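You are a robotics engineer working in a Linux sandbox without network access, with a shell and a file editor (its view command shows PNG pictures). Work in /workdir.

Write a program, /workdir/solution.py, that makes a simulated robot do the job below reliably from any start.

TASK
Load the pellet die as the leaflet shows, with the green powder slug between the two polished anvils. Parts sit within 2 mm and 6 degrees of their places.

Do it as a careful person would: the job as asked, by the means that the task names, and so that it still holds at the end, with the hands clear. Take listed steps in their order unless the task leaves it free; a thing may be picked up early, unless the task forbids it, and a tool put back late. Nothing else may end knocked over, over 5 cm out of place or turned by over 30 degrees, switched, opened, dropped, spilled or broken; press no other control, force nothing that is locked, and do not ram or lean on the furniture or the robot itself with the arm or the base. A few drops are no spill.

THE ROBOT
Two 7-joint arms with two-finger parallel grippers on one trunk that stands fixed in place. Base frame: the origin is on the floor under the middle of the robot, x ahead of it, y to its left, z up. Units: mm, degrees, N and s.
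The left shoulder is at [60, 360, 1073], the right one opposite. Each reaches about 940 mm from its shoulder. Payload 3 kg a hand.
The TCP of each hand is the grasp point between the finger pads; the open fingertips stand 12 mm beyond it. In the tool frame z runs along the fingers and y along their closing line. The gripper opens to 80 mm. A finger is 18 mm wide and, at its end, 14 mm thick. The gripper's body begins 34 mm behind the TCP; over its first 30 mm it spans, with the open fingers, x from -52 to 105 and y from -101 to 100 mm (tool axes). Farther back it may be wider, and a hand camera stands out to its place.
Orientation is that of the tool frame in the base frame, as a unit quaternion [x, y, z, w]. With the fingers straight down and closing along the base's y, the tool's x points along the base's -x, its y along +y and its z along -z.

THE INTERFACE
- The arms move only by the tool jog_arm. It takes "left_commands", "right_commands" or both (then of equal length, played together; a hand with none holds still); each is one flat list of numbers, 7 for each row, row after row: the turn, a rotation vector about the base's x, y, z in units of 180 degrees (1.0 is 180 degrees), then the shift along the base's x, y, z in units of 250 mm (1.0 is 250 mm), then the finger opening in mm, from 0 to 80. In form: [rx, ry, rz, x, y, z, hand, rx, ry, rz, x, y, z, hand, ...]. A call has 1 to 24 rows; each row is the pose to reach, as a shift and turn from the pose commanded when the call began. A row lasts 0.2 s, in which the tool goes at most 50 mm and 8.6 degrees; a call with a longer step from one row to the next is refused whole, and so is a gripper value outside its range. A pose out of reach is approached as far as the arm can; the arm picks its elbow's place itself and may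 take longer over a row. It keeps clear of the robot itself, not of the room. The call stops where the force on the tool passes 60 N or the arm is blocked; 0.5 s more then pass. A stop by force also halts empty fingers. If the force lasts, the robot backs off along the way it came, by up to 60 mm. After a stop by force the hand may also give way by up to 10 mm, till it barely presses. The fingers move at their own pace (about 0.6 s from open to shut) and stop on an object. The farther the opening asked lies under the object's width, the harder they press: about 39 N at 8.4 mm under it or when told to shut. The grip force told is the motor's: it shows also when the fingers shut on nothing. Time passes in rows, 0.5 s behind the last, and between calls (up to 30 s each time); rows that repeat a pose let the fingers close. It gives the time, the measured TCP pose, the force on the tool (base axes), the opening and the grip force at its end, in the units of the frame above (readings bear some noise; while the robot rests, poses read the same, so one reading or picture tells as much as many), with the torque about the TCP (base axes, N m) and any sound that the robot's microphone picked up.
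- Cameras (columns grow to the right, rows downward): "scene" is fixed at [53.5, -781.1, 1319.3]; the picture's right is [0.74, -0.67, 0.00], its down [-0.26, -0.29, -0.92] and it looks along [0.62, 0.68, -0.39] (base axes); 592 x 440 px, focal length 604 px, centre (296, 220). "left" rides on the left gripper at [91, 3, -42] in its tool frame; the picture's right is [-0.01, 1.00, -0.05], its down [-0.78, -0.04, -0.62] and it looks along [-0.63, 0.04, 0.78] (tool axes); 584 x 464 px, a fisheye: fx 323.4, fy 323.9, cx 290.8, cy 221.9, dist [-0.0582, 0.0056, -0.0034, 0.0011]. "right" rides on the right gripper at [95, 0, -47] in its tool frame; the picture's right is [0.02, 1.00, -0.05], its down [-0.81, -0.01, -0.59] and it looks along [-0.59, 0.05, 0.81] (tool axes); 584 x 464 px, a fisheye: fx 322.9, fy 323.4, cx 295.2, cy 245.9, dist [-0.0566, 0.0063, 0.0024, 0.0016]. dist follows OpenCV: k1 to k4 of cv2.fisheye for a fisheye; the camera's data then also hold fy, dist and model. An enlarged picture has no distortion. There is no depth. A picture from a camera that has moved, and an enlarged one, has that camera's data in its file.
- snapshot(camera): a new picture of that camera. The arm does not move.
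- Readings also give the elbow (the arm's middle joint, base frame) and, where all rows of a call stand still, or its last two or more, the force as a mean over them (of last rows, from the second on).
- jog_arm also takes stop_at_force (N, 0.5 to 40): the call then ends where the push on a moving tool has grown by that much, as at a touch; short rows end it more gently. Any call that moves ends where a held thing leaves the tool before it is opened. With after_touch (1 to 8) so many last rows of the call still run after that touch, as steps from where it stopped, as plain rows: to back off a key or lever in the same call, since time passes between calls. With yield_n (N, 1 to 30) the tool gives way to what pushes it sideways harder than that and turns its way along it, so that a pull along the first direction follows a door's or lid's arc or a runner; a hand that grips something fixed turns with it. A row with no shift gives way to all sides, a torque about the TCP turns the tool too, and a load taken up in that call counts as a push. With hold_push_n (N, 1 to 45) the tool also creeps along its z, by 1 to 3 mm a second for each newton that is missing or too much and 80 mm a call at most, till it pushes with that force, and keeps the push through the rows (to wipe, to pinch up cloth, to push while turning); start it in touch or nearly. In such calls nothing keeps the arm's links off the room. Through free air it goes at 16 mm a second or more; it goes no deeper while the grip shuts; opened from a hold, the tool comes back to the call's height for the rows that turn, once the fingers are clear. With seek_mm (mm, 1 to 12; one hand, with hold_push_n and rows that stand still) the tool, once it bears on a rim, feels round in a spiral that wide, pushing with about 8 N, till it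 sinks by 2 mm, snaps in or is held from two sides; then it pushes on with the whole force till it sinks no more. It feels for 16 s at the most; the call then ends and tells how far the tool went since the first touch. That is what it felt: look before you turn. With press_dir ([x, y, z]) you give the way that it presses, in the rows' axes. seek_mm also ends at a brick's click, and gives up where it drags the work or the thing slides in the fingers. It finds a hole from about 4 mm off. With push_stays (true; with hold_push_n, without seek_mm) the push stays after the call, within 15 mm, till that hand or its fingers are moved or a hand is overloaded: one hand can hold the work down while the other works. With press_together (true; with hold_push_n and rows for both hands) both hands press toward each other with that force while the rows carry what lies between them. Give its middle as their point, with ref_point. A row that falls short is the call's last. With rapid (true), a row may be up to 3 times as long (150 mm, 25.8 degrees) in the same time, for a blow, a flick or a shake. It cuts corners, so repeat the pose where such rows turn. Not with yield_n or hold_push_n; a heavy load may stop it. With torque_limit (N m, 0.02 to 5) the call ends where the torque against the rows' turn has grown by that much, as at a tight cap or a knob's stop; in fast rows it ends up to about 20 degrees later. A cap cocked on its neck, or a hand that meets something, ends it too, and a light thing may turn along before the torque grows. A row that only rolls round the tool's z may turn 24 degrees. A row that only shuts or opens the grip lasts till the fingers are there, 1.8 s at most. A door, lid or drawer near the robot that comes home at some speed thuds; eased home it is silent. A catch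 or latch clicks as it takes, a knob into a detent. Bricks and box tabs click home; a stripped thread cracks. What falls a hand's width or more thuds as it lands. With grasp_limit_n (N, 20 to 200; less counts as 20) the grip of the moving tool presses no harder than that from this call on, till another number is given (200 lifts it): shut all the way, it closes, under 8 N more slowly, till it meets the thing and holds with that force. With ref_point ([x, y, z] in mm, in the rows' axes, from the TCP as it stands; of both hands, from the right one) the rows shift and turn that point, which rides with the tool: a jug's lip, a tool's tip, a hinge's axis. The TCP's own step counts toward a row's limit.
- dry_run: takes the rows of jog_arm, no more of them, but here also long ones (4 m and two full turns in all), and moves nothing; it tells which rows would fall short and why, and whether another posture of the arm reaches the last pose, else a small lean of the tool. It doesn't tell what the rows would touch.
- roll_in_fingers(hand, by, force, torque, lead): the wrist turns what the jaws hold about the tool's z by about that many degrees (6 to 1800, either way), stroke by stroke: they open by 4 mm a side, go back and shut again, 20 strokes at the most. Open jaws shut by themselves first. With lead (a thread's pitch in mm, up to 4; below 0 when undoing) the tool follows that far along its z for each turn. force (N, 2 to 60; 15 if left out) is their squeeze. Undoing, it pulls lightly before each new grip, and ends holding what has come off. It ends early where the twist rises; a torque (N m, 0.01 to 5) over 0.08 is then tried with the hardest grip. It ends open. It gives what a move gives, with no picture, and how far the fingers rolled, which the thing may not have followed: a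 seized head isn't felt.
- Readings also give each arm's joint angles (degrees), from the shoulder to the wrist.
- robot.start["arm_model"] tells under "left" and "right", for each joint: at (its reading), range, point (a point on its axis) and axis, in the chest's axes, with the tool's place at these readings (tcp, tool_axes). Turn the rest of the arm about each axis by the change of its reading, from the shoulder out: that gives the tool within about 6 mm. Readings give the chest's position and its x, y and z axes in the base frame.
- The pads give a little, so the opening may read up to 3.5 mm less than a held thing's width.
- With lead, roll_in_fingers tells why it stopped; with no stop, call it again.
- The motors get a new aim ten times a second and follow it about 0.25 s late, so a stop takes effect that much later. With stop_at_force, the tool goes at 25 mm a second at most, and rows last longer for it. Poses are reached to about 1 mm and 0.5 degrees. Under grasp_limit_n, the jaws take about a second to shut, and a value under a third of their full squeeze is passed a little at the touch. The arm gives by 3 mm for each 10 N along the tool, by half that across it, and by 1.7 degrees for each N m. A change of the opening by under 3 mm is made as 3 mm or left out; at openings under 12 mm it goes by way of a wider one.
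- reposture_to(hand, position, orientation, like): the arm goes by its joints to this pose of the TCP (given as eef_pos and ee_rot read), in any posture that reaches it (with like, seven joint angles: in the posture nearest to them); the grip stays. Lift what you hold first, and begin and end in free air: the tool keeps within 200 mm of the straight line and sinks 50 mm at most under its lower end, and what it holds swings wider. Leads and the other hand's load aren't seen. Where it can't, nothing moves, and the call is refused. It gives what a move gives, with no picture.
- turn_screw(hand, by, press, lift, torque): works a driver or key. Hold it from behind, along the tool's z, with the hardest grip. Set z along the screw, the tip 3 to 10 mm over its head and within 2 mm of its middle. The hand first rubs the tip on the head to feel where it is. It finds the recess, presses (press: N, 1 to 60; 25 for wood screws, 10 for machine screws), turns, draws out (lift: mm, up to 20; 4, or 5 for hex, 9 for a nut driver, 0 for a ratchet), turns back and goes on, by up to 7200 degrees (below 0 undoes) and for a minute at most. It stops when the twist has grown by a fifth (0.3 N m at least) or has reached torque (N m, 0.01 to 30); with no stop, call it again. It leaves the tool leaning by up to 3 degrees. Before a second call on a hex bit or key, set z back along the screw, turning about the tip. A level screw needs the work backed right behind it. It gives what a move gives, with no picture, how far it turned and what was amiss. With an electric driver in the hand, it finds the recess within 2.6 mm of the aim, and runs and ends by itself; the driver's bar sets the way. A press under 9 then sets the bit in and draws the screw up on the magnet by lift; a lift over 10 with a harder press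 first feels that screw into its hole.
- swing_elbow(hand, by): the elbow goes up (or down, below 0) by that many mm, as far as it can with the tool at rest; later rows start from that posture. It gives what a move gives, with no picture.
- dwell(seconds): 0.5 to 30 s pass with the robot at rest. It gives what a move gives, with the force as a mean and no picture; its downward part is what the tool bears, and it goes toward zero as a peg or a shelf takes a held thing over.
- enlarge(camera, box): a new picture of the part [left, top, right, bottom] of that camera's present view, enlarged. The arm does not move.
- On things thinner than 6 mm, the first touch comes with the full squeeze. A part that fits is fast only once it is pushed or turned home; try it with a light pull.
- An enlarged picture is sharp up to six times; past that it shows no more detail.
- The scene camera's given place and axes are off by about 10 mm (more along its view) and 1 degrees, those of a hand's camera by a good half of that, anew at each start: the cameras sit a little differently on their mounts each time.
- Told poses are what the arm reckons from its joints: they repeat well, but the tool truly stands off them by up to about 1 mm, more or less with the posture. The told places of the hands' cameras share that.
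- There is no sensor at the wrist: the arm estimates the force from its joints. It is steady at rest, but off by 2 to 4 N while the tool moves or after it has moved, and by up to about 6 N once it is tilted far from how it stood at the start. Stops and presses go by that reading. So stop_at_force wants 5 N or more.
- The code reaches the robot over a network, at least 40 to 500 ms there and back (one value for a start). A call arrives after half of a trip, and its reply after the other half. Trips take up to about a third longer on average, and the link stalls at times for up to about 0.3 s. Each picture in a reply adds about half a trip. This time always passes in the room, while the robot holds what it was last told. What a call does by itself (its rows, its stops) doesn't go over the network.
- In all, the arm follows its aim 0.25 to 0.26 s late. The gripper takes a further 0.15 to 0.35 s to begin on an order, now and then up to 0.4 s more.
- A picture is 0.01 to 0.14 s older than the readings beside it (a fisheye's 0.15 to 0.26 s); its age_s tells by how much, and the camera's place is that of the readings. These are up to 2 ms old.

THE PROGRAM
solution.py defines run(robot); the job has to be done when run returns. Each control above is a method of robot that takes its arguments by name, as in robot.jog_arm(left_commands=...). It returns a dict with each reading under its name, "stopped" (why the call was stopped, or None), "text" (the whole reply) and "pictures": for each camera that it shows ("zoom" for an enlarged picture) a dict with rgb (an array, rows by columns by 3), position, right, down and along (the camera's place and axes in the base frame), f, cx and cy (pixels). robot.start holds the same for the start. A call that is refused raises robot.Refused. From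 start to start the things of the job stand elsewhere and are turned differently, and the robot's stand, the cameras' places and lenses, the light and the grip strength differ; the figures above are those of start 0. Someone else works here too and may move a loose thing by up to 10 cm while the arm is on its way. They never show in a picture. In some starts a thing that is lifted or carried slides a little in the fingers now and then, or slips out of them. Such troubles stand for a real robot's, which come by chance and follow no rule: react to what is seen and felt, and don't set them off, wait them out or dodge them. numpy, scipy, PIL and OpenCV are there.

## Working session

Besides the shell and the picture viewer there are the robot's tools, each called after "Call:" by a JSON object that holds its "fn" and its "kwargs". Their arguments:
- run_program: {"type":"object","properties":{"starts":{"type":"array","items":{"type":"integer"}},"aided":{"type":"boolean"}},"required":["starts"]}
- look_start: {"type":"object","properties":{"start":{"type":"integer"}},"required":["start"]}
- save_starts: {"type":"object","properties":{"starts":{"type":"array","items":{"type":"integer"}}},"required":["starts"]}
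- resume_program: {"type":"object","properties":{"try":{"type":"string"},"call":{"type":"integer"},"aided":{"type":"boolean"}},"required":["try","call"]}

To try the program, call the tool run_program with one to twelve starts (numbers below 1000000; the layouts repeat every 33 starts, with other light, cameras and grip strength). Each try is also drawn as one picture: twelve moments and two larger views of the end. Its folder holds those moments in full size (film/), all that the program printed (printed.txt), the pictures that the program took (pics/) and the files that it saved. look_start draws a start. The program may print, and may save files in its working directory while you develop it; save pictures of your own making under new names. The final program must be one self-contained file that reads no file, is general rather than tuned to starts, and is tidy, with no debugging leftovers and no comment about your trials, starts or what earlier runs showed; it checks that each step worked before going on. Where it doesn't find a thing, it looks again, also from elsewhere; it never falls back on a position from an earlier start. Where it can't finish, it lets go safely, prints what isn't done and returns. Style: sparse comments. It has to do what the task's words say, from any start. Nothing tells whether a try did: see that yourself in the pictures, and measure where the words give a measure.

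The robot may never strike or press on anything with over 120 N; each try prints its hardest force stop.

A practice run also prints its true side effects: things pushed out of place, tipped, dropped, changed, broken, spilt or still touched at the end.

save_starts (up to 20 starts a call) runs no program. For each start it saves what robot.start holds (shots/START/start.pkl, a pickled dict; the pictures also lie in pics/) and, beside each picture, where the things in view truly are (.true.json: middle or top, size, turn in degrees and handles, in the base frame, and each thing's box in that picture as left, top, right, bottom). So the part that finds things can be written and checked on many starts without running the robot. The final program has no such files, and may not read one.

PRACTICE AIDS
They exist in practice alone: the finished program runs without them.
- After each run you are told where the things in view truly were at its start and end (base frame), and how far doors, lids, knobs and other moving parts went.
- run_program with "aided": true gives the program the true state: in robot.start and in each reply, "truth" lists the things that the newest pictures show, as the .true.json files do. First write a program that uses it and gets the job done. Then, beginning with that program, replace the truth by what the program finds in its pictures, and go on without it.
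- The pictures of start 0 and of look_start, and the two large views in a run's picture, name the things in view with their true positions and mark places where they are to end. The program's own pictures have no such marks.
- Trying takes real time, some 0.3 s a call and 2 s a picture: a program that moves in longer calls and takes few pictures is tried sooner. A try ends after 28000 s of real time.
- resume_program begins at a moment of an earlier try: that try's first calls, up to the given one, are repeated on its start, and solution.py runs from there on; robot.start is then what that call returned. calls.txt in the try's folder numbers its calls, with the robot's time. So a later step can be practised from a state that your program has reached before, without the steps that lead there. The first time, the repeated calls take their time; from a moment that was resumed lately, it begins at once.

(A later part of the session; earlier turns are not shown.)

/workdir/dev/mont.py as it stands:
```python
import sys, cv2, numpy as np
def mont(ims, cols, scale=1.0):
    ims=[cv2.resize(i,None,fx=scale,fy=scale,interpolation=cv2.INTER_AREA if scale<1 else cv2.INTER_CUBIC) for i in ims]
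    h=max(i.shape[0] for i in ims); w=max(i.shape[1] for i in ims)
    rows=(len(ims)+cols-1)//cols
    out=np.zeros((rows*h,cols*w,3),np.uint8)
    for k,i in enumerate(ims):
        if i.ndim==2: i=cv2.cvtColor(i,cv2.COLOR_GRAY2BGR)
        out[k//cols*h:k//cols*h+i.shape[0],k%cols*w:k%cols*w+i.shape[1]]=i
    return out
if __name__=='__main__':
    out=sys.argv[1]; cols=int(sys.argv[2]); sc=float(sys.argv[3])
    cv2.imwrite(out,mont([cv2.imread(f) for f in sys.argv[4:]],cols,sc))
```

View /workdir/dev/m1.png

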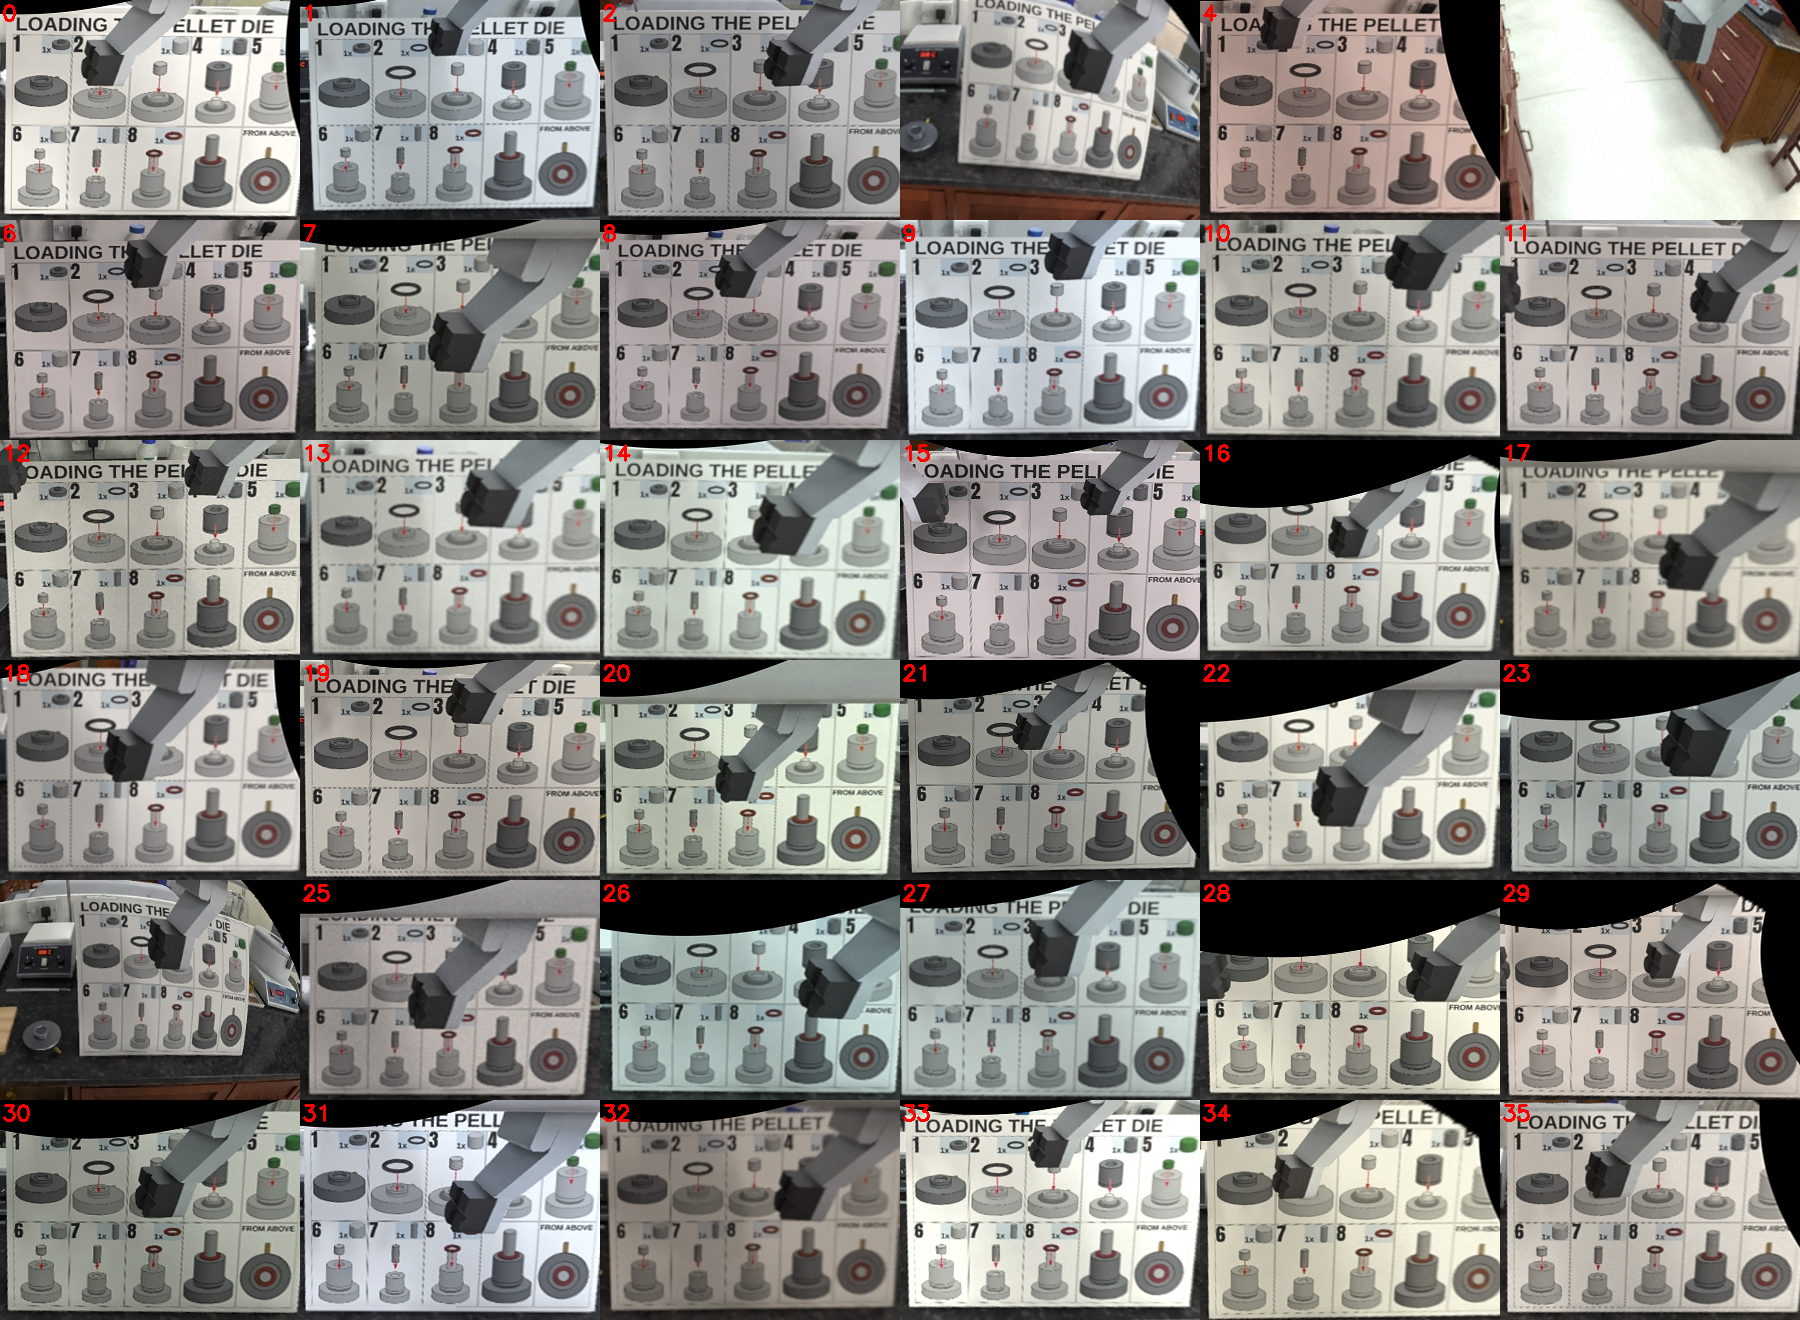

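```bash
cd /workdir; cat > dev/base.py <<'E'
import numpy as np, pickle, time, os
from scipy.spatial.transform import Rotation as Rot
UP=np.array([0,0,1.])
def orient(yaw,tilt=0):
    # yaw: azimuth of the tool's x (camera side); tilt>0 raises the camera
    return (Rot.from_euler('z',yaw,degrees=True)*Rot.from_euler('x',180,degrees=True)*Rot.from_euler('y',tilt,degrees=True)).as_matrix()
def proj(pic,P):
    d=np.asarray(P,float)-pic['position']
    x,y,z=d@np.array(pic['right']),d@np.array(pic['down']),d@np.array(pic['along'])
    if pic.get('model')=='fisheye':
        r=np.hypot(x,y)+1e-12; th=np.arctan2(r,z); k=pic['dist']
        td=th*(1+k[0]*th**2+k[1]*th**4+k[2]*th**6+k[3]*th**8)
        return np.stack([pic['cx']+pic['f']*td*x/r,pic['cy']+pic['fy']*td*y/r],-1)
    return np.stack([pic['cx']+pic['f']*x/z,pic['cy']+pic.get('fy',pic['f'])*y/z],-1)
class B:
    def __init__(s,robot):
        s.r=robot; s.last=dict(robot.start); s.grip={h:s.last[h+'_grip_width'] for h in('left','right')}; s.log=[]; s.lens={}; s.mount={}
        for h in ('left','right'):
            p=robot.start['pictures'].get(h) or robot.snapshot(camera=h)['pictures'][h]
            s.lens[h]=p; R=s.R(h)
            s.mount[h]=(R.T@(p['position']-s.p(h)),R.T@np.stack([p['right'],p['down'],p['along']],1))
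        s.lens['scene']=robot.start['pictures'].get('scene') or robot.snapshot(camera='scene')['pictures']['scene']
    def p(s,h): return np.array(s.last[h+'_eef_pos'])
    def R(s,h): return Rot.from_quat(s.last[h+'_ee_rot']).as_matrix()
    def upd(s,r):
        s.last.update(r); return r
    def move(s,h,p=None,R=None,g=None,step=45,hold=0,**kw):
        d=np.zeros(3) if p is None else np.array(p,float)-s.p(h)
        w=np.zeros(3) if R is None else Rot.from_matrix(R@s.R(h).T).as_rotvec(degrees=True)
        if g is not None: s.grip[h]=g
        n=int(max(1,np.ceil(np.linalg.norm(d)/step),np.ceil(np.linalg.norm(w)/8)))
        done=0
        while done<n:
            m=min(24-hold,n-done); rows=[]
            for i in list(range(1,m+1))+[m]*hold: rows+=list(w*i/n/180)+list(d*i/n/250)+[s.grip[h]]
            r=s.upd(s.r.jog_arm(**{h+'_commands':[float(x) for x in rows]},**kw)); done+=m
            if r['stopped']: print('STOP',r['stopped']); break
        extra=[l for l in r['text'].split('\n') if not l.startswith(('left_','right_','chest','time_s','left joints','right joints'))]
        if extra: print('   >>',extra)
        return r
    def st(s,h,tag=''):
        l=s.last; print(tag,'t',l['time_s'],l[h+'_eef_pos'],'F',l[h+'_ft_force'],'w',l[h+'_grip_width'],'ff',l[h+'_finger_force'],'q',l[h+'_joint angles'])
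    def rec(s,tag,h,pic):
        pic=dict(pic); pic['tag']=tag; pic['hand']=h
        pic['state']={k:v for k,v in s.last.items() if k not in('pictures','text','arm_model')}
        s.log.append(pic); return pic
    def snap(s,h,tag=''):
        r=s.upd(s.r.snapshot(camera=h)); return s.rec(tag,h,r['pictures'][h])
    def cam(s,h):
        if h=='scene': return s.lens[h]
        c=dict(s.lens[h]); R=s.R(h); c['position']=s.p(h)+R@s.mount[h][0]
        c['right'],c['down'],c['along']=(R@s.mount[h][1]).T; return c
    def zoom(s,h,P,rad,tag=''):
        c=s.cam(h); q=proj(c,P); k=c['f']*rad/np.linalg.norm(np.array(P)-c['position'])
        H,W=c['rgb'].shape[:2]; k=min(k,H/2-1)
        q=np.clip(q,k,[W-k,H-k])
        r=s.upd(s.r.enlarge(camera=h,box=[int(q[0]-k),int(q[1]-k),int(q[0]+k),int(q[1]+k)])); return s.rec(tag,h,r['pictures']['zoom'])
    def truth(s,name,src=None):
        return [t for t in (src or s.last).get('truth',[]) if t['name']==name]
    def save(s,n='log.pkl'): pickle.dump(s.log,open(n,'wb'))
E
cat dev/base.py > solution.py; cat >> solution.py <<'E'
def run(robot):
    b=B(robot); print(os.getcwd(), os.listdir('.'))
    try: go(b,robot)
    finally: b.save()
def go(b,robot):
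    h='left'
    b.move('right',[350,-450,1200])
    b.move(h,[700,200,1000],orient(180))
    def dry(p,R):
        d=np.array(p)-b.p(h); w=Rot.from_matrix(R@b.R(h).T).as_rotvec(degrees=True)
        r=robot.dry_run(left_commands=[float(x) for x in list(w/180)+list(d/250)+[80]]); return r
    u=np.array([np.cos(-.5),np.sin(-.5),0])
    for yaw,tilt,ds in ((151,0,(780,795,805,815)),(151,-20,(850,865,880)),(331,20,(850,865,880)),(90,0,(790,805))):
        for d in ds:
            r=dry(np.array([60,360,880])+u*d,orient(yaw,tilt)); print(yaw,tilt,d,repr(r['text']),[k for k in r if k not in('text','truth')])
    F=np.array([674,-72,879.])
    for yaw,tilt,hgt in ((180,0,70),(180,0,40),(135,0,70),(90,0,70),(90,-15,110),(45,0,80),(10,20,100),(120,15,70)):
        b.move(h,F+UP*max(hgt,100),None); b.move(h,None,orient(yaw,tilt)); b.move(h,F+UP*hgt,orient(yaw,tilt),hold=1); b.st(h,f'{yaw},{tilt}')
        b.zoom(h,F-UP*8,52,'foot'); 
        if yaw in(180,90): b.zoom(h,F,26,'boss')
    b.move(h,[700,130,1020]); b.move(h,None,orient(180))
    T=robot.start['truth']
    for t in T:
        if t['name'] in('large seal ring','small seal ring','polished anvil','die barrel','green powder slug','long plunger'):
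            P=np.array(t['centre']); P[2]=t['foot_top_z'][1]
            b.move(h,[P[0],P[1],980]); b.move(h,P+UP*60,hold=1); b.zoom(h,t['centre'],max(t['size'])*0.6+14,t['name']); b.move(h,[P[0],P[1],980])
    b.move(h,[620,180,920])
    for g in (80,50,20,0):
        b.move(h,g=g,hold=3); b.zoom(h,b.p(h),g/2+32,'fingers')
    # the hand seen by the other hand
    b.move(h,[450,100,1100],g=40); b.move('right',[450,-200,1130],orient(270,-40))
    for yaw in (180,90):
        b.move(h,None,orient(yaw)); b.snap('right','hand'); b.zoom('right',b.p(h)+UP*60,170,'hand'); b.zoom('right',b.p(h),45,'hand')
E
cat > dev/show.py <<'E'
import sys,pickle,cv2; sys.path.insert(0,'/workdir/dev')
from mont import mont
L=pickle.load(open(sys.argv[1],'rb')); cols=int(sys.argv[2]); sc=float(sys.argv[3]); sel=sys.argv[4:]
ims=[]
for i,p in enumerate(L):
    if not sel or str(i) in sel or p['tag'] in sel:
        im=p['rgb'][...,::-1].copy(); cv2.putText(im,f"{i} {p['tag']}",(4,26),0,0.9,(0,255,255),2); ims.append(im)
cv2.imwrite('/workdir/dev/m1.png',mont(ims,cols,sc)); print(len(L),len(ims))
E
```

```text
(no output)
```

Call:
{"fn": "run_program", "kwargs": {"starts": [0], "aided": true}}

```text
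start 0: the program ran to its end; ended at 92 s after 99 calls; force stops 0; side effects: none; picture: runs/004_start0/film.png
truly, at the start (base frame, mm): die foot middle [674.0, -72.0, 864.0], turned -161.0 degrees; large seal ring middle [661.0, 263.0, 869.0], turned -4.0 degrees; polished anvil middle [629.0, 105.0, 866.0], turned -113.0 degrees; die barrel middle [762.0, 256.0, 881.0], turned 99.0 degrees; green powder slug middle [667.0, 59.0, 864.0], turned -169.0 degrees; polished anvil middle [728.0, 99.0, 866.0], turned -60.0 degrees; long plunger middle [716.0, 31.0, 882.0], turned -51.0 degrees; small seal ring middle [658.0, 180.0, 869.0], turned -7.0 degrees; die leaflet middle [686.0, -392.0, 982.0], turned -90.0 degrees; die parts board middle [700.0, 147.0, 860.0], turned -92.0 degrees; balance power switch middle [907.0, 251.0, 895.0], turned to -7.0 degrees (shut -7.0, open 7.0); balance tare button middle [909.0, 122.0, 896.0], slid to -0.0 (shut 0.0, open 3.0); chalk suspension tube middle [875.0, -228.0, 902.0], turned -90.0 degrees; chalk suspension tube middle [876.0, -305.0, 902.0], turned -90.0 degrees; hot plate stirrer speed dial middle [896.0, -123.0, 902.0], turned to 101.3 degrees (shut 0.0, open 240.0)
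truly, at the end (base frame, mm): die foot middle [734.0, -100.0, 864.0], turned -161.0 degrees; large seal ring middle [661.0, 263.0, 869.0], turned -4.0 degrees; polished anvil middle [629.0, 105.0, 866.0], turned -113.0 degrees; die barrel middle [762.0, 256.0, 881.0], turned 99.0 degrees; green powder slug middle [667.0, 59.0, 864.0], turned -169.0 degrees; polished anvil middle [728.0, 99.0, 866.0], turned -60.0 degrees; long plunger middle [716.0, 31.0, 882.0], turned -51.0 degrees; small seal ring middle [658.0, 180.0, 869.0], turned -7.0 degrees; die parts board middle [700.0, 147.0, 860.0], turned -92.0 degrees; die leaflet middle [686.0, -392.0, 982.0], turned -90.0 degrees
truly, parts that move: balance power switch turns from -7 (shut) to 7 (open) degrees: -7 at the start, -7 to -7 on the way, -7 at the end; balance tare button slides from 0 (shut) to 3 (open) mm: -0 at the start, -0 to -0 on the way, -0 at the end; hot plate stirrer speed dial turns from 0 (shut) to 240 (open) degrees: 101.3 at the start, 101.3 to 101.3 on the way, 101.3 at the end; hot plate stirrer heat dial turns from 0 (shut) to 240 (open) degrees: 200.2 at the start, 200.2 to 200.2 on the way, 200.2 at the end; balance pan slides from -1 (shut) to 6 (open) mm: -0 at the start, -0 to -0 on the way, -0 at the end; hot plate stirrer power switch turns from -7 (shut) to 7 (open) degrees: -7 at the start, -7 to -7 on the way, -7 at the end; main bench first top drawer slides from 0 (shut) to 370 (open) mm: 0 at the start, 0 to 0 on the way, 0 at the end
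s; no clear posture reaches the last pose from here; it does with the tool turned by [8.0, -29.0, 0.0] degrees about the base axes)' ['stopped', 'left hand would fall short', 'pictures']
151 -20 850 'every row is in reach' ['stopped', 'every row is in reach', 'pictures']
151 -20 865 'every row is in reach' ['stopped', 'every row is in reach', 'pictures']
151 -20 880 'left hand would fall short: row 1 (row 1: the arm is stretched; short by 13.0 mm and 1.0 degrees; no clear posture reaches the last pose from here)' ['stopped', 'left hand would fall short', 'pictures']
331 20 850 'left hand would fall short: row 1 (row 1: joint 7 at its end (1 is at the shoulder); short by 56.0 mm and 29.0 degrees; another posture of the arm reaches the last pose)' ['stopped', 'left hand would fall short', 'pictures']
331 20 865 'left hand would fall short: row 1 (row 1: joint 7 at its end (1 is at the shoulder); short by 61.0 mm and 30.0 degrees; another posture of the arm reaches the last pose)' ['stopped', 'left hand would fall short', 'pictures']
331 20 880 'left hand would fall short: row 1 (row 1: joint 7 at its end (1 is at the shoulder); short by 68.0 mm and 32.0 degrees; no clear posture reaches the last pose from here)' ['stopped', 'left hand would fall short', 'pictures']
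90 0 790 'every row is in reach' ['stopped', 'every row is in reach', 'pictures']
90 0 805 'every row is in reach' ['stopped', 'every row is in reach', 'pictures']
180,0 t 10.0 [674.1, -71.8, 948.9] F [2.3, -3.0, 0.1] w 80.0 ff 0.0 q [29.0, 44.6, 9.1, 70.5, -7.0, 65.5, 38.3]
180,0 t 13.5 [674.3, -71.8, 919.2] F [1.3, -2.8, 0.1] w 80.0 ff 0.2 q [29.1, 46.2, 8.8, 72.3, -7.1, 61.8, 38.4]
135,0 t 18.1 [674.1, -72.5, 949.5] F [1.4, -1.7, 1.1] w 80.0 ff 0.2 q [24.6, 45.1, 15.7, 70.7, -12.2, 65.5, -4.1]
90,0 t 22.1 [674.0, -71.9, 949.4] F [0.4, -1.6, 0.7] w 80.0 ff 0.0 q [20.4, 46.3, 22.3, 70.2, -17.6, 66.7, -46.6]
90,-15 t 25.6 [674.5, -72.5, 989.6] F [-0.2, -1.4, 1.1] w 80.0 ff 0.0 q [10.9, 40.0, 29.3, 80.4, -6.9, 54.9, -53.6]
45,0 t 30.0 [674.3, -71.9, 958.7] F [1.1, -1.5, 1.1] w 80.0 ff 0.1 q [16.0, 47.5, 29.4, 69.3, -22.9, 68.8, -89.6]
10,20 t 34.3 [673.8, -71.9, 979.3] F [2.0, -1.1, 1.0] w 80.0 ff 0.1 q [15.7, 38.1, 28.5, 85.2, -41.1, 52.8, -109.9]
   >> ['left hand out of reach, approached as far as the arm can: row 13 (row 13: the arm is stretched; short by 1.0 mm and 4.0 degrees)']
120,15 t 40.2 [672.5, -70.8, 948.6] F [1.5, -1.3, 2.5] w 80.0 ff 0.1 q [34.4, 67.5, 8.8, 27.4, -13.7, 99.5, -21.8]
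```

```bash
cd /workdir; head -8 runs/004_start0/printed.txt | cut -c1-330; ls runs/004_start0; python3 dev/show.py runs/004_start0/log.pkl 6 0.52 foot boss $(seq 12 22)
```

```text
/workdir/runs/004_start0 ['.link', 'solution.py', 'printed.txt', 'pics']
151 0 780 'every row is in reach' ['stopped', 'every row is in reach', 'pictures']
151 0 795 'every row is in reach' ['stopped', 'every row is in reach', 'pictures']
151 0 805 'every row is in reach' ['stopped', 'every row is in reach', 'pictures']
151 0 815 'left hand would fall short: row 1 (row 1: the arm is stretched; short by 11.0 mm and 1.0 degrees; no clear posture reaches the last pose from here; it does with the tool turned by [8.0, -29.0, 0.0] degrees about the base axes)' ['stopped', 'left hand would fall short', 'pictures']
151 -20 850 'every row is in reach' ['stopped', 'every row is in reach', 'pictures']
151 -20 865 'every row is in reach' ['stopped', 'every row is in reach', 'pictures']
151 -20 880 'left hand would fall short: row 1 (row 1: the arm is stretched; short by 13.0 mm and 1.0 degrees; no clear posture reaches the last pose from here)' ['stopped', 'left hand would fall short', 'pictures']
calls.txt
film
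film.png
log.pkl
pics
printed.txt
solution.py
29 23
```

View /workdir/dev/m1.png

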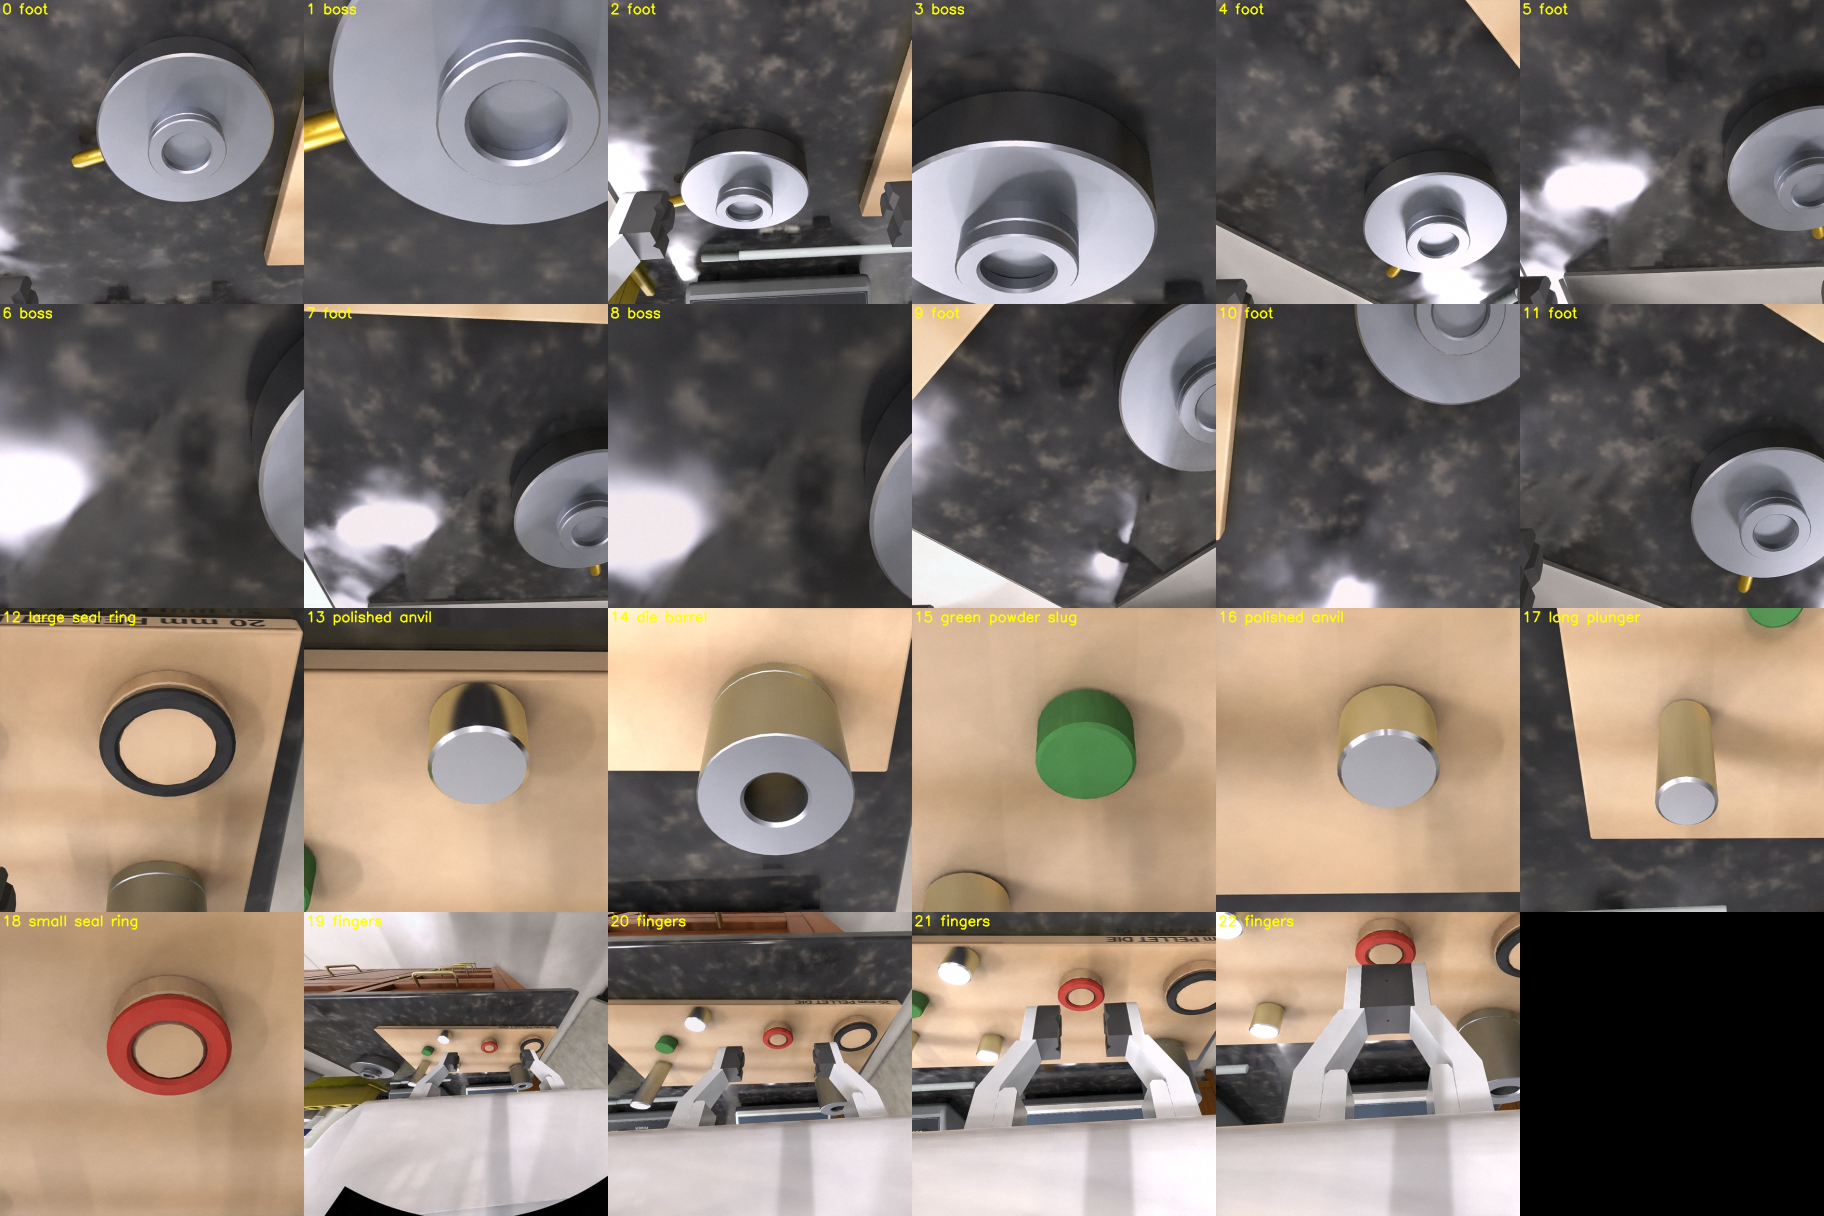

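```bash
cd /workdir; python3 dev/show.py runs/004_start0/log.pkl 3 0.9 hand
```

```text
29 6
```

View /workdir/dev/m1.png

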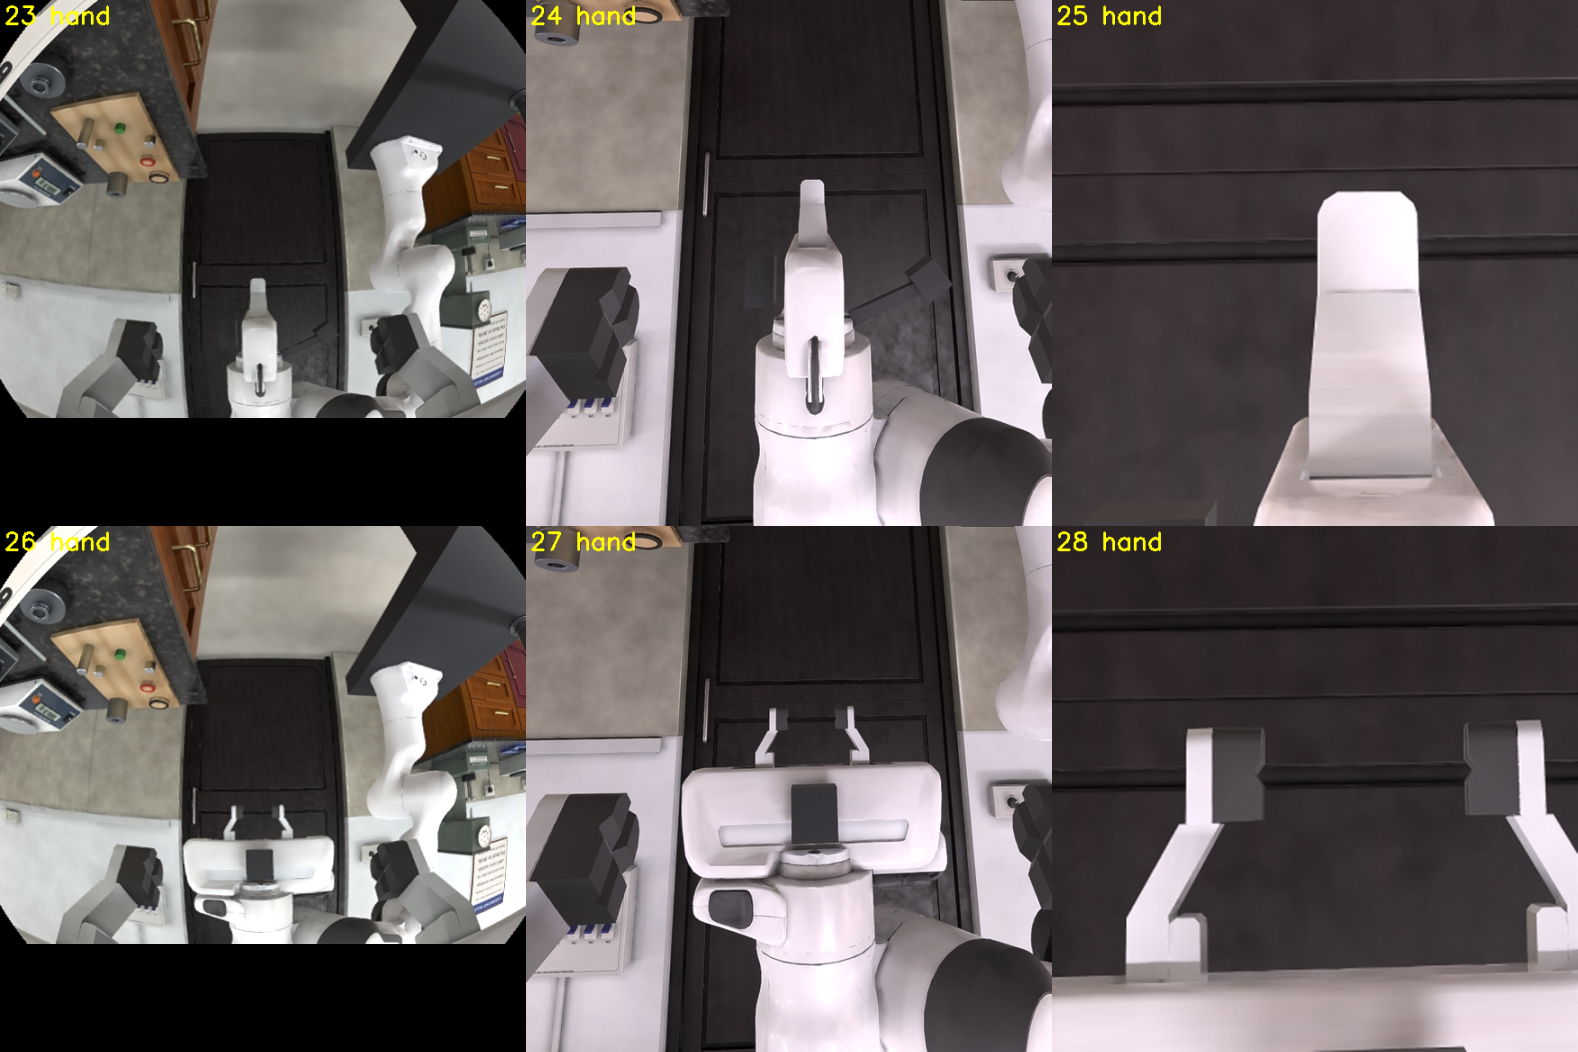

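```bash
cd /workdir; cat > dev/vis.py <<'E'
import numpy as np, cv2
from scipy.spatial.transform import Rotation as Rot
from scipy.optimize import least_squares
from scipy.ndimage import map_coordinates
UP=np.array([0,0,1.])
class View:
    def __init__(s,pic):
        s.pic=pic; s.rgb=pic['rgb']; s.p0=np.array(pic['position'],float)
        s.R0=Rot.from_matrix(np.stack([pic['right'],pic['down'],pic['along']],1)).as_matrix()
        s.f0=pic['f']; s.c=np.array([pic['cx'],pic['cy']])-0.5; s.set(np.zeros(6)); s._g={}
    def set(s,e):
        s.p=s.p0+s.R0@e[:3]; s.R=s.R0@Rot.from_rotvec(e[3:6],degrees=True).as_matrix(); s.f=s.f0*(1+(e[6] if len(e)>6 else 0)); return s
    def proj(s,P):
        d=(np.asarray(P)-s.p)@s.R; return s.c+s.f*d[...,:2]/d[...,2:]
    def grad(s,sig):
        if sig not in s._g:
            im=cv2.GaussianBlur(s.rgb.astype(np.float32),(0,0),sig)
            s._g[sig]=[cv2.Sobel(im,cv2.CV_32F,a,1-a,ksize=3)/8*sig for a in(1,0)]
        return s._g[sig]
    def strength(s,q,n,sig):
        gx,gy=s.grad(sig); q=q.astype(np.float32)
        a=cv2.remap(gx,q[...,0],q[...,1],cv2.INTER_LINEAR); b=cv2.remap(gy,q[...,0],q[...,1],cv2.INTER_LINEAR)
        return np.linalg.norm(a*n[...,:1]+b*n[...,1:],axis=-1),np.linalg.norm(a*n[...,1:]-b*n[...,:1],axis=-1)
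    def normals(s,P,T):
        q=s.proj(P); t=s.proj(P+0.1*T)-q; t/=np.linalg.norm(t,axis=-1,keepdims=True); return q,np.stack([-t[...,1],t[...,0]],-1)
    def snap(s,q,n,reach,sig=1.2,thr=1.5):
        o=np.arange(-np.ceil(reach)-1,np.ceil(reach)+1.1,1.0)
        g,gt=s.strength(q[:,None]+o[None,:,None]*n[:,None],n[:,None],sig)
        pk=(g[:,1:-1]>=g[:,:-2])&(g[:,1:-1]>g[:,2:])&(g[:,1:-1]>thr)&(g[:,1:-1]>2*gt[:,1:-1])
        sc=np.where(pk,np.sqrt(g[:,1:-1])*np.exp(-(o[1:-1]/reach)**2),0); j=sc.argmax(1)+1; i=np.arange(len(q))
        a,b,c=g[i,j-1],g[i,j],g[i,j+1]; off=o[j]+0.5*(a-c)/np.minimum(a-2*b+c,-1e-6)
        return q+np.clip(off,-99,99)[:,None]*n,sc.max(1)>0,b
def solid(polys):
    m=np.zeros((1600,500),np.uint8)
    for p in polys: cv2.fillPoly(m,[np.round((np.array(p)+[0,5])*10*16).astype(np.int32)],1,shift=4)
    return cv2.erode(m,np.ones((3,3),np.uint8))
def visible(m,P,eye):
    d=eye-P; d/=np.linalg.norm(d,axis=1,keepdims=True); t=np.r_[np.arange(.3,3,.3),np.arange(3,90,1.)]
    X=P[:,None]+t[None,:,None]*d[:,None]
    r=np.clip(np.round(np.hypot(X[...,0],X[...,1])*10).astype(int),0,499); z=np.clip(np.round((X[...,2]+5)*10).astype(int),0,1599)
    return ~m[z,r].any(1)
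def outline(polys,eye,step=1.0):
    m=solid(polys); P=[];T=[];I=[]; V=[v for p in polys for v in p]; k=0
    az=np.arctan2(eye[1],eye[0]); D=np.hypot(*eye[:2])
    for p in polys:
        for i,(r,z) in enumerate(p):
            if r>0:
                a=np.linspace(0,2*np.pi,int(2*np.pi*r/step),endpoint=False)
                P.append(np.c_[r*np.cos(a),r*np.sin(a),0*a+z]); T.append(np.c_[-np.sin(a),np.cos(a),0*a]); I.append(np.full(len(a),k))
                r2,z2=p[(i+1)%len(p)]
                if abs(r2-r)<.3 and z2-z>3 and D>r:
                    zz=np.arange(z+1,z2-.9,step)
                    for sg in(-1,1):
                        b=az+sg*np.arccos(r/D); P.append(np.c_[0*zz+r*np.cos(b),0*zz+r*np.sin(b),zz]); T.append(np.tile(UP,(len(zz),1))); I.append(np.full(len(zz),k))
            k+=1
    P,T,I=map(np.concatenate,(P,T,I)); v=visible(m,P,eye); return P[v],T[v],I[v]
def score(v,P,T,offs,sig):
    q,n=v.normals(P,T); out=[]
    for i in range(0,len(offs),2000):
        g,gt=v.strength(v.proj(P[None]+offs[i:i+2000,None]),n[None],sig); e=np.maximum(g-1.5*gt,0); out.append((e/(e+4)).mean(1))
    return np.concatenate(out)
def grid(rx,st,rz=0):
    a=np.arange(-rx,rx+1e-6,st); z=np.arange(-rz,rz+1e-6,st); return np.stack(np.meshgrid(a,a,z),-1).reshape(-1,3)
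def draw(v,P,col=(0,0,255),im=None,sc=1):
    if im is None: im=cv2.resize(v.rgb[...,::-1],None,fx=sc,fy=sc,interpolation=cv2.INTER_CUBIC)
    for q in (v.proj(P)+.5)*sc-.5:
        if abs(q).max()<5000: cv2.circle(im,tuple(np.round(q*16).astype(int)),12,col,-1,cv2.LINE_AA,4)
    return im
def cyl(r,h,c): return [(0,0),(r-c,0),(r,c),(r,h-c),(r-c,h),(0,h)]
E
cat > dev/t1.py <<'E'
import sys,pickle; sys.path.insert(0,'dev')
from vis import *; from mont import mont
L=pickle.load(open('runs/004_start0/log.pkl','rb'))
k=.95
SH={'foot':[[(0,0),(40,0),(40,19),(39,20),(17,20),(17,31),(16,32),(11.3,32),(10.4,31),(10.4,26),(0,26)]],
'die barrel':[[(11,0),(25,0),(25,48),(11.3,48),(10.4,47)]],'polished anvil':[cyl(10,16,1)],'green powder slug':[cyl(9.7,12,1)],'long plunger':[cyl(10,50,1)]}
T={0:('foot',[674,-72,849]),13:('polished anvil',[629,105,858.6]),14:('die barrel',[762,256,858.6]),15:('green powder slug',[667,59,858.6]),16:('polished anvil',[728,99,858.6]),17:('long plunger',[716,31,858.6])}
ims=[]
for i,(n,c) in T.items():
    v=View(L[i]); c=np.array(c,float); P,Tn,I=outline(SH[n],(v.p-c)/k,2); P=P*k+c
    u=(c-v.p)/np.linalg.norm(c-v.p); a=np.cross(u,UP); a/=np.linalg.norm(a); M=np.stack([a,np.cross(u,a),u*3])
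    o=grid(8,.5,6)@M; s=score(v,P,Tn,o,3); b=o[s.argmax()]
    o=b+grid(.6,.1,.6)@M; s=score(v,P,Tn,o,1.2); b=o[s.argmax()]
    print(n,b.round(1),(-b@v.R).round(1),s.max()); ims.append(draw(v,P+b))
cv2.imwrite('dev/m1.png',mont(ims,3))
E
python3 dev/t1.py
```

```text
foot [-1.1  8.7 -6.3] [-8.3  5.  -4.6] 0.26108788084543133
polished anvil [  6.3   3.8 -12.7] [ -3.2   3.1 -14. ] 0.7081127400016578
die barrel [  7.2   2.8 -14.7] [ -2.1   3.6 -16.1] 0.7935440412874497
green powder slug [  6.    3.  -11.9] [ -2.5   2.8 -13.1] 0.7210342140291905
polished anvil [  7.2   3.3 -13.1] [ -2.7   2.6 -14.9] 0.7319518673662828
long plunger [  8.4   2.6 -15.6] [ -1.8   3.3 -17.6] 0.7531478855327399
```

View /workdir/dev/m1.png

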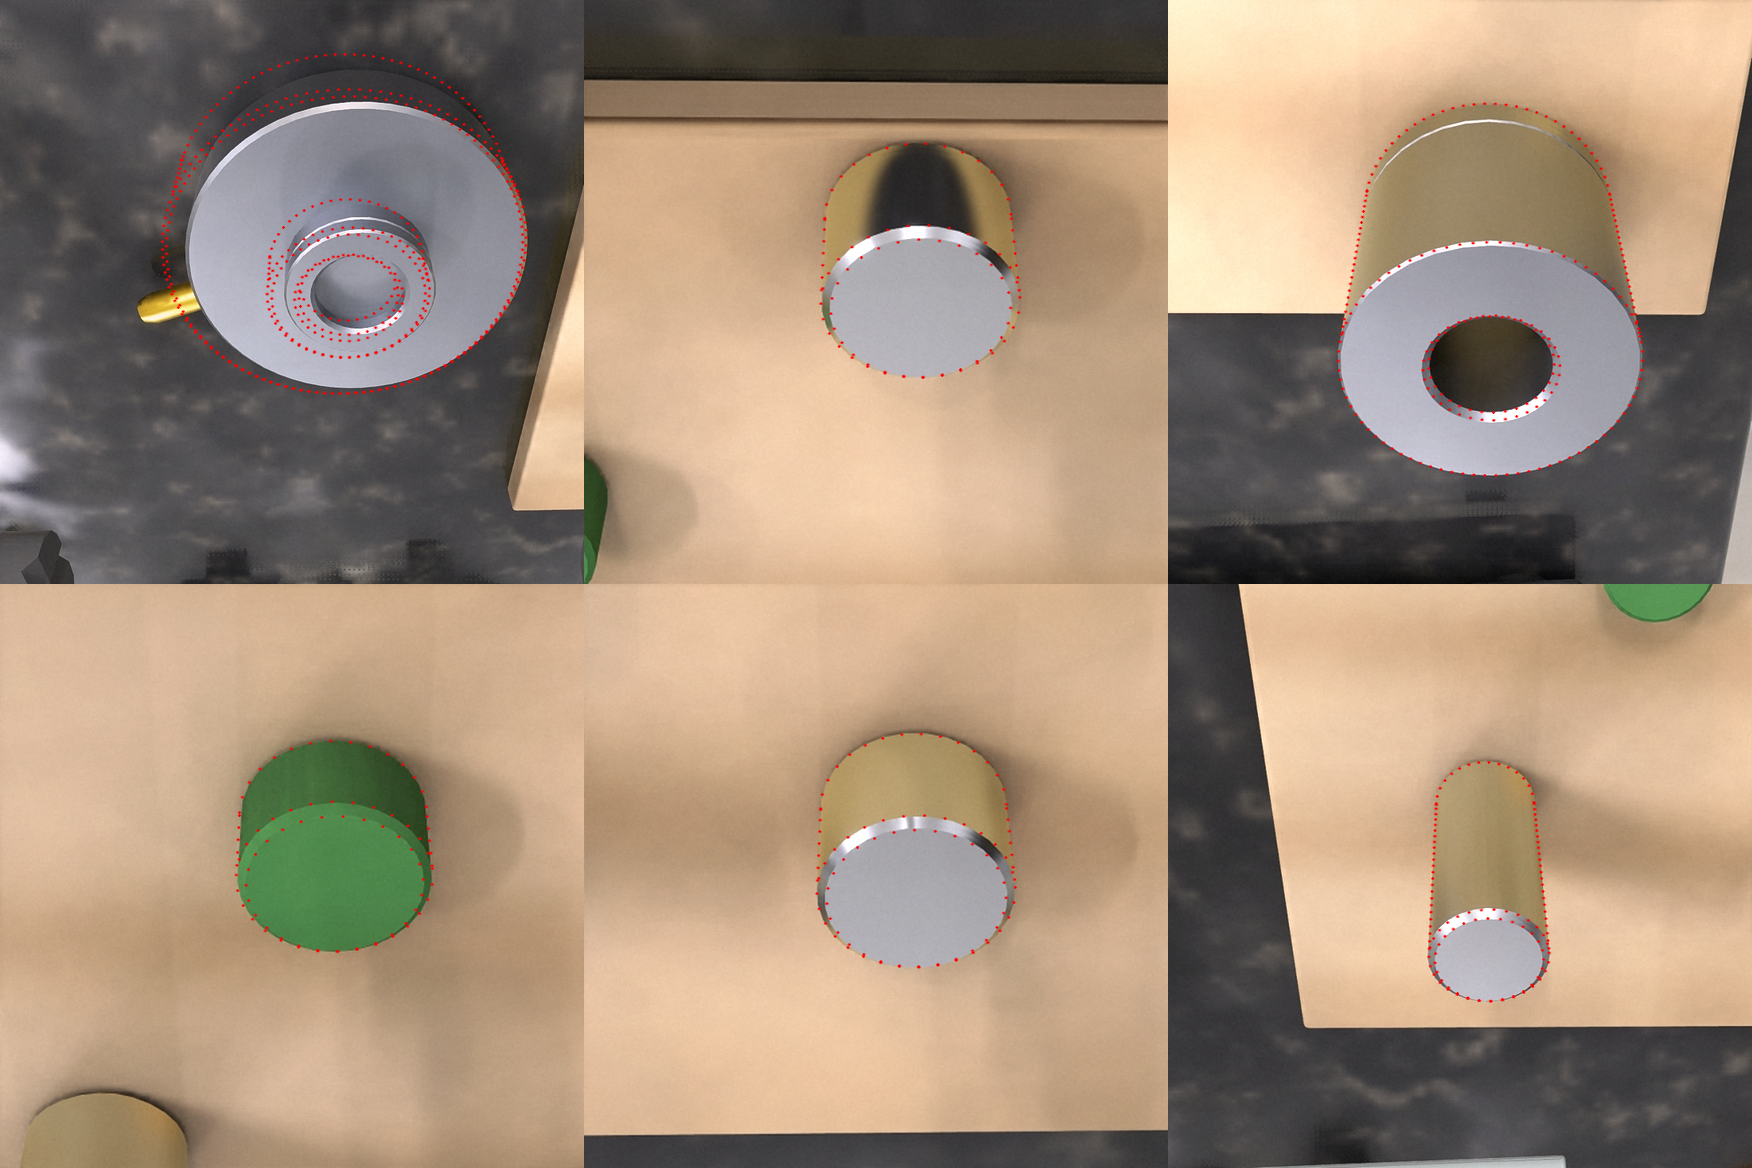

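```bash
cd /workdir; cat > dev/t2.py <<'E'
import sys,pickle; sys.path.insert(0,'dev')
from vis import *; from mont import mont
np.set_printoptions(precision=2,suppress=True,linewidth=150)
L=pickle.load(open('runs/004_start0/log.pkl','rb'))
k=.95
foot=[[(0,0),(40,0),(40,19),(39,20),(16.3,20),(16.3,31),(15.3,32),(11.3,32),(10.4,31),(10.4,26),(0,26)]]
e=np.array([-2.7,3,-14.5,0,0,0,0]); ims=[]; V=[]
c=np.array([734,-100,849.])
for i in (2,3,4,5,7,9,10,11):
    v=View(L[i]).set(e); P,Tn,I=outline(foot,(v.p-c)/k,2); P=P*k+c
    u=(c-v.p)/np.linalg.norm(c-v.p); a=np.cross(u,UP); a/=np.linalg.norm(a); M=np.stack([a,np.cross(u,a),u*3])
    o=grid(4,.4,3)@M; s=score(v,P,Tn,o,2); b=o[s.argmax()]
    o=b+grid(.6,.1,.6)@M; s=score(v,P,Tn,o,1.2); b=o[s.argmax()]
    print(i,b.round(1),(-b@v.R).round(1),s.max()); V.append((v,c+b))
prof=np.array(foot[0],float); free=np.arange(2,10)
for freef in (0,1):
  for it in range(4):
    obs=[]
    for v,cc in V:
        cc=cc if it==0 and not freef else c
        v.set(e); P,Tn,I=outline([prof],(v.p-cc)/k,1); q,n=v.normals(P*k+cc,Tn); m,ok,st=v.snap(q,n,2.5,1.0,2.5)
        ok&=(q.min(1)>3)&(q.max(1)<580)&(Tn[:,2]==0)
        obs.append((v,np.arctan2(P[ok,1],P[ok,0]),I[ok],m[ok],n[ok]))
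    def res(x,split=False):
        pr=prof.copy(); pr[free]=x[10:].reshape(-1,2); out=[]
        for v,a,I,m,n in obs:
            v.set(x[:7]); P=np.c_[pr[I,0]*np.cos(a),pr[I,0]*np.sin(a),pr[I,1]]*k+x[7:10]; out.append(((v.proj(P)-m)*n).sum(1))
        if split: return out
        return np.concatenate(out+[(pr-np.array(foot[0])).ravel()*.3,[(pr[3,1]-20)*100, x[6]*(0 if freef else 1e5)]])
    r=least_squares(res,np.r_[e,c,prof[free].ravel()],loss='soft_l1',f_scale=.5,x_scale='jac'); x=r.x; e=x[:7]; c=x[7:10]; prof[free]=x[10:].reshape(-1,2)
  print('e',e,e[6],'c',c,[float(np.median(abs(z)).round(2)) for z in res(x,True)]); print(prof.T)
for v,cc in V[:6]:
    v.set(e); P,Tn,I=outline([prof],(v.p-c)/k,2); ims.append(draw(v,P*k+c))
cv2.imwrite('dev/m1.png',mont(ims,3))
E
python3 dev/t2.py
```

```text
2 [-9.4  6.4  4.3] [-6.6  4.8  9. ] 0.3634625862690603
3 [ 0.5  4.2 -4.2] [-4.   2.4 -3.8] 0.15729712732203868
4 [-1.9  6.7 -1. ] [-3.3  5.5  2.9] 0.5672535103618747
5 [-1.  -2.  -8.4] [ 1.5  3.6 -7.8] 0.20430845330201364
7 [-1.  -2.1 -8.2] [ 1.5  5.4 -6.5] 0.23114497100941617
9 [-4.2  4.6 -2.1] [ 6.3  1.3 -1.2] 0.20193044030896376
10 [-2.7  7.1  7.1] [ 7.1 -3.9  6.5] 0.14390487856264672
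11 [  3.5  -0.9 -10.1] [ -2.2   1.8 -10.4] 0.29361134735889843
e [ -4.13   2.4  -15.51  -0.01   0.37  -0.34  -0.  ] -1.42848540603164e-07 c [730.81 -92.08 849.13] [0.4, 0.65, 0.62, 0.85, 0.56, 0.44, 0.6, 0.47]
[[ 0.   40.   39.33 39.15 16.99 16.52 16.53 11.13 11.12 12.49  0.  ]
 [ 0.    0.   17.82 19.59 24.73 29.83 30.51 30.6  30.6  23.65 26.  ]]
e [ -4.07   2.72 -13.98  -0.     0.39  -0.4   -0.01] -0.007815574305743414 c [730.68 -91.86 850.23] [0.23, 0.45, 0.46, 0.49, 0.29, 0.6, 0.32, 0.29]
[[ 0.   40.   39.75 39.03 17.01 16.17 16.41 11.16 11.16 12.76  0.  ]
 [ 0.    0.   17.46 19.   24.33 28.64 29.69 29.86 29.86 23.07 26.  ]]
```

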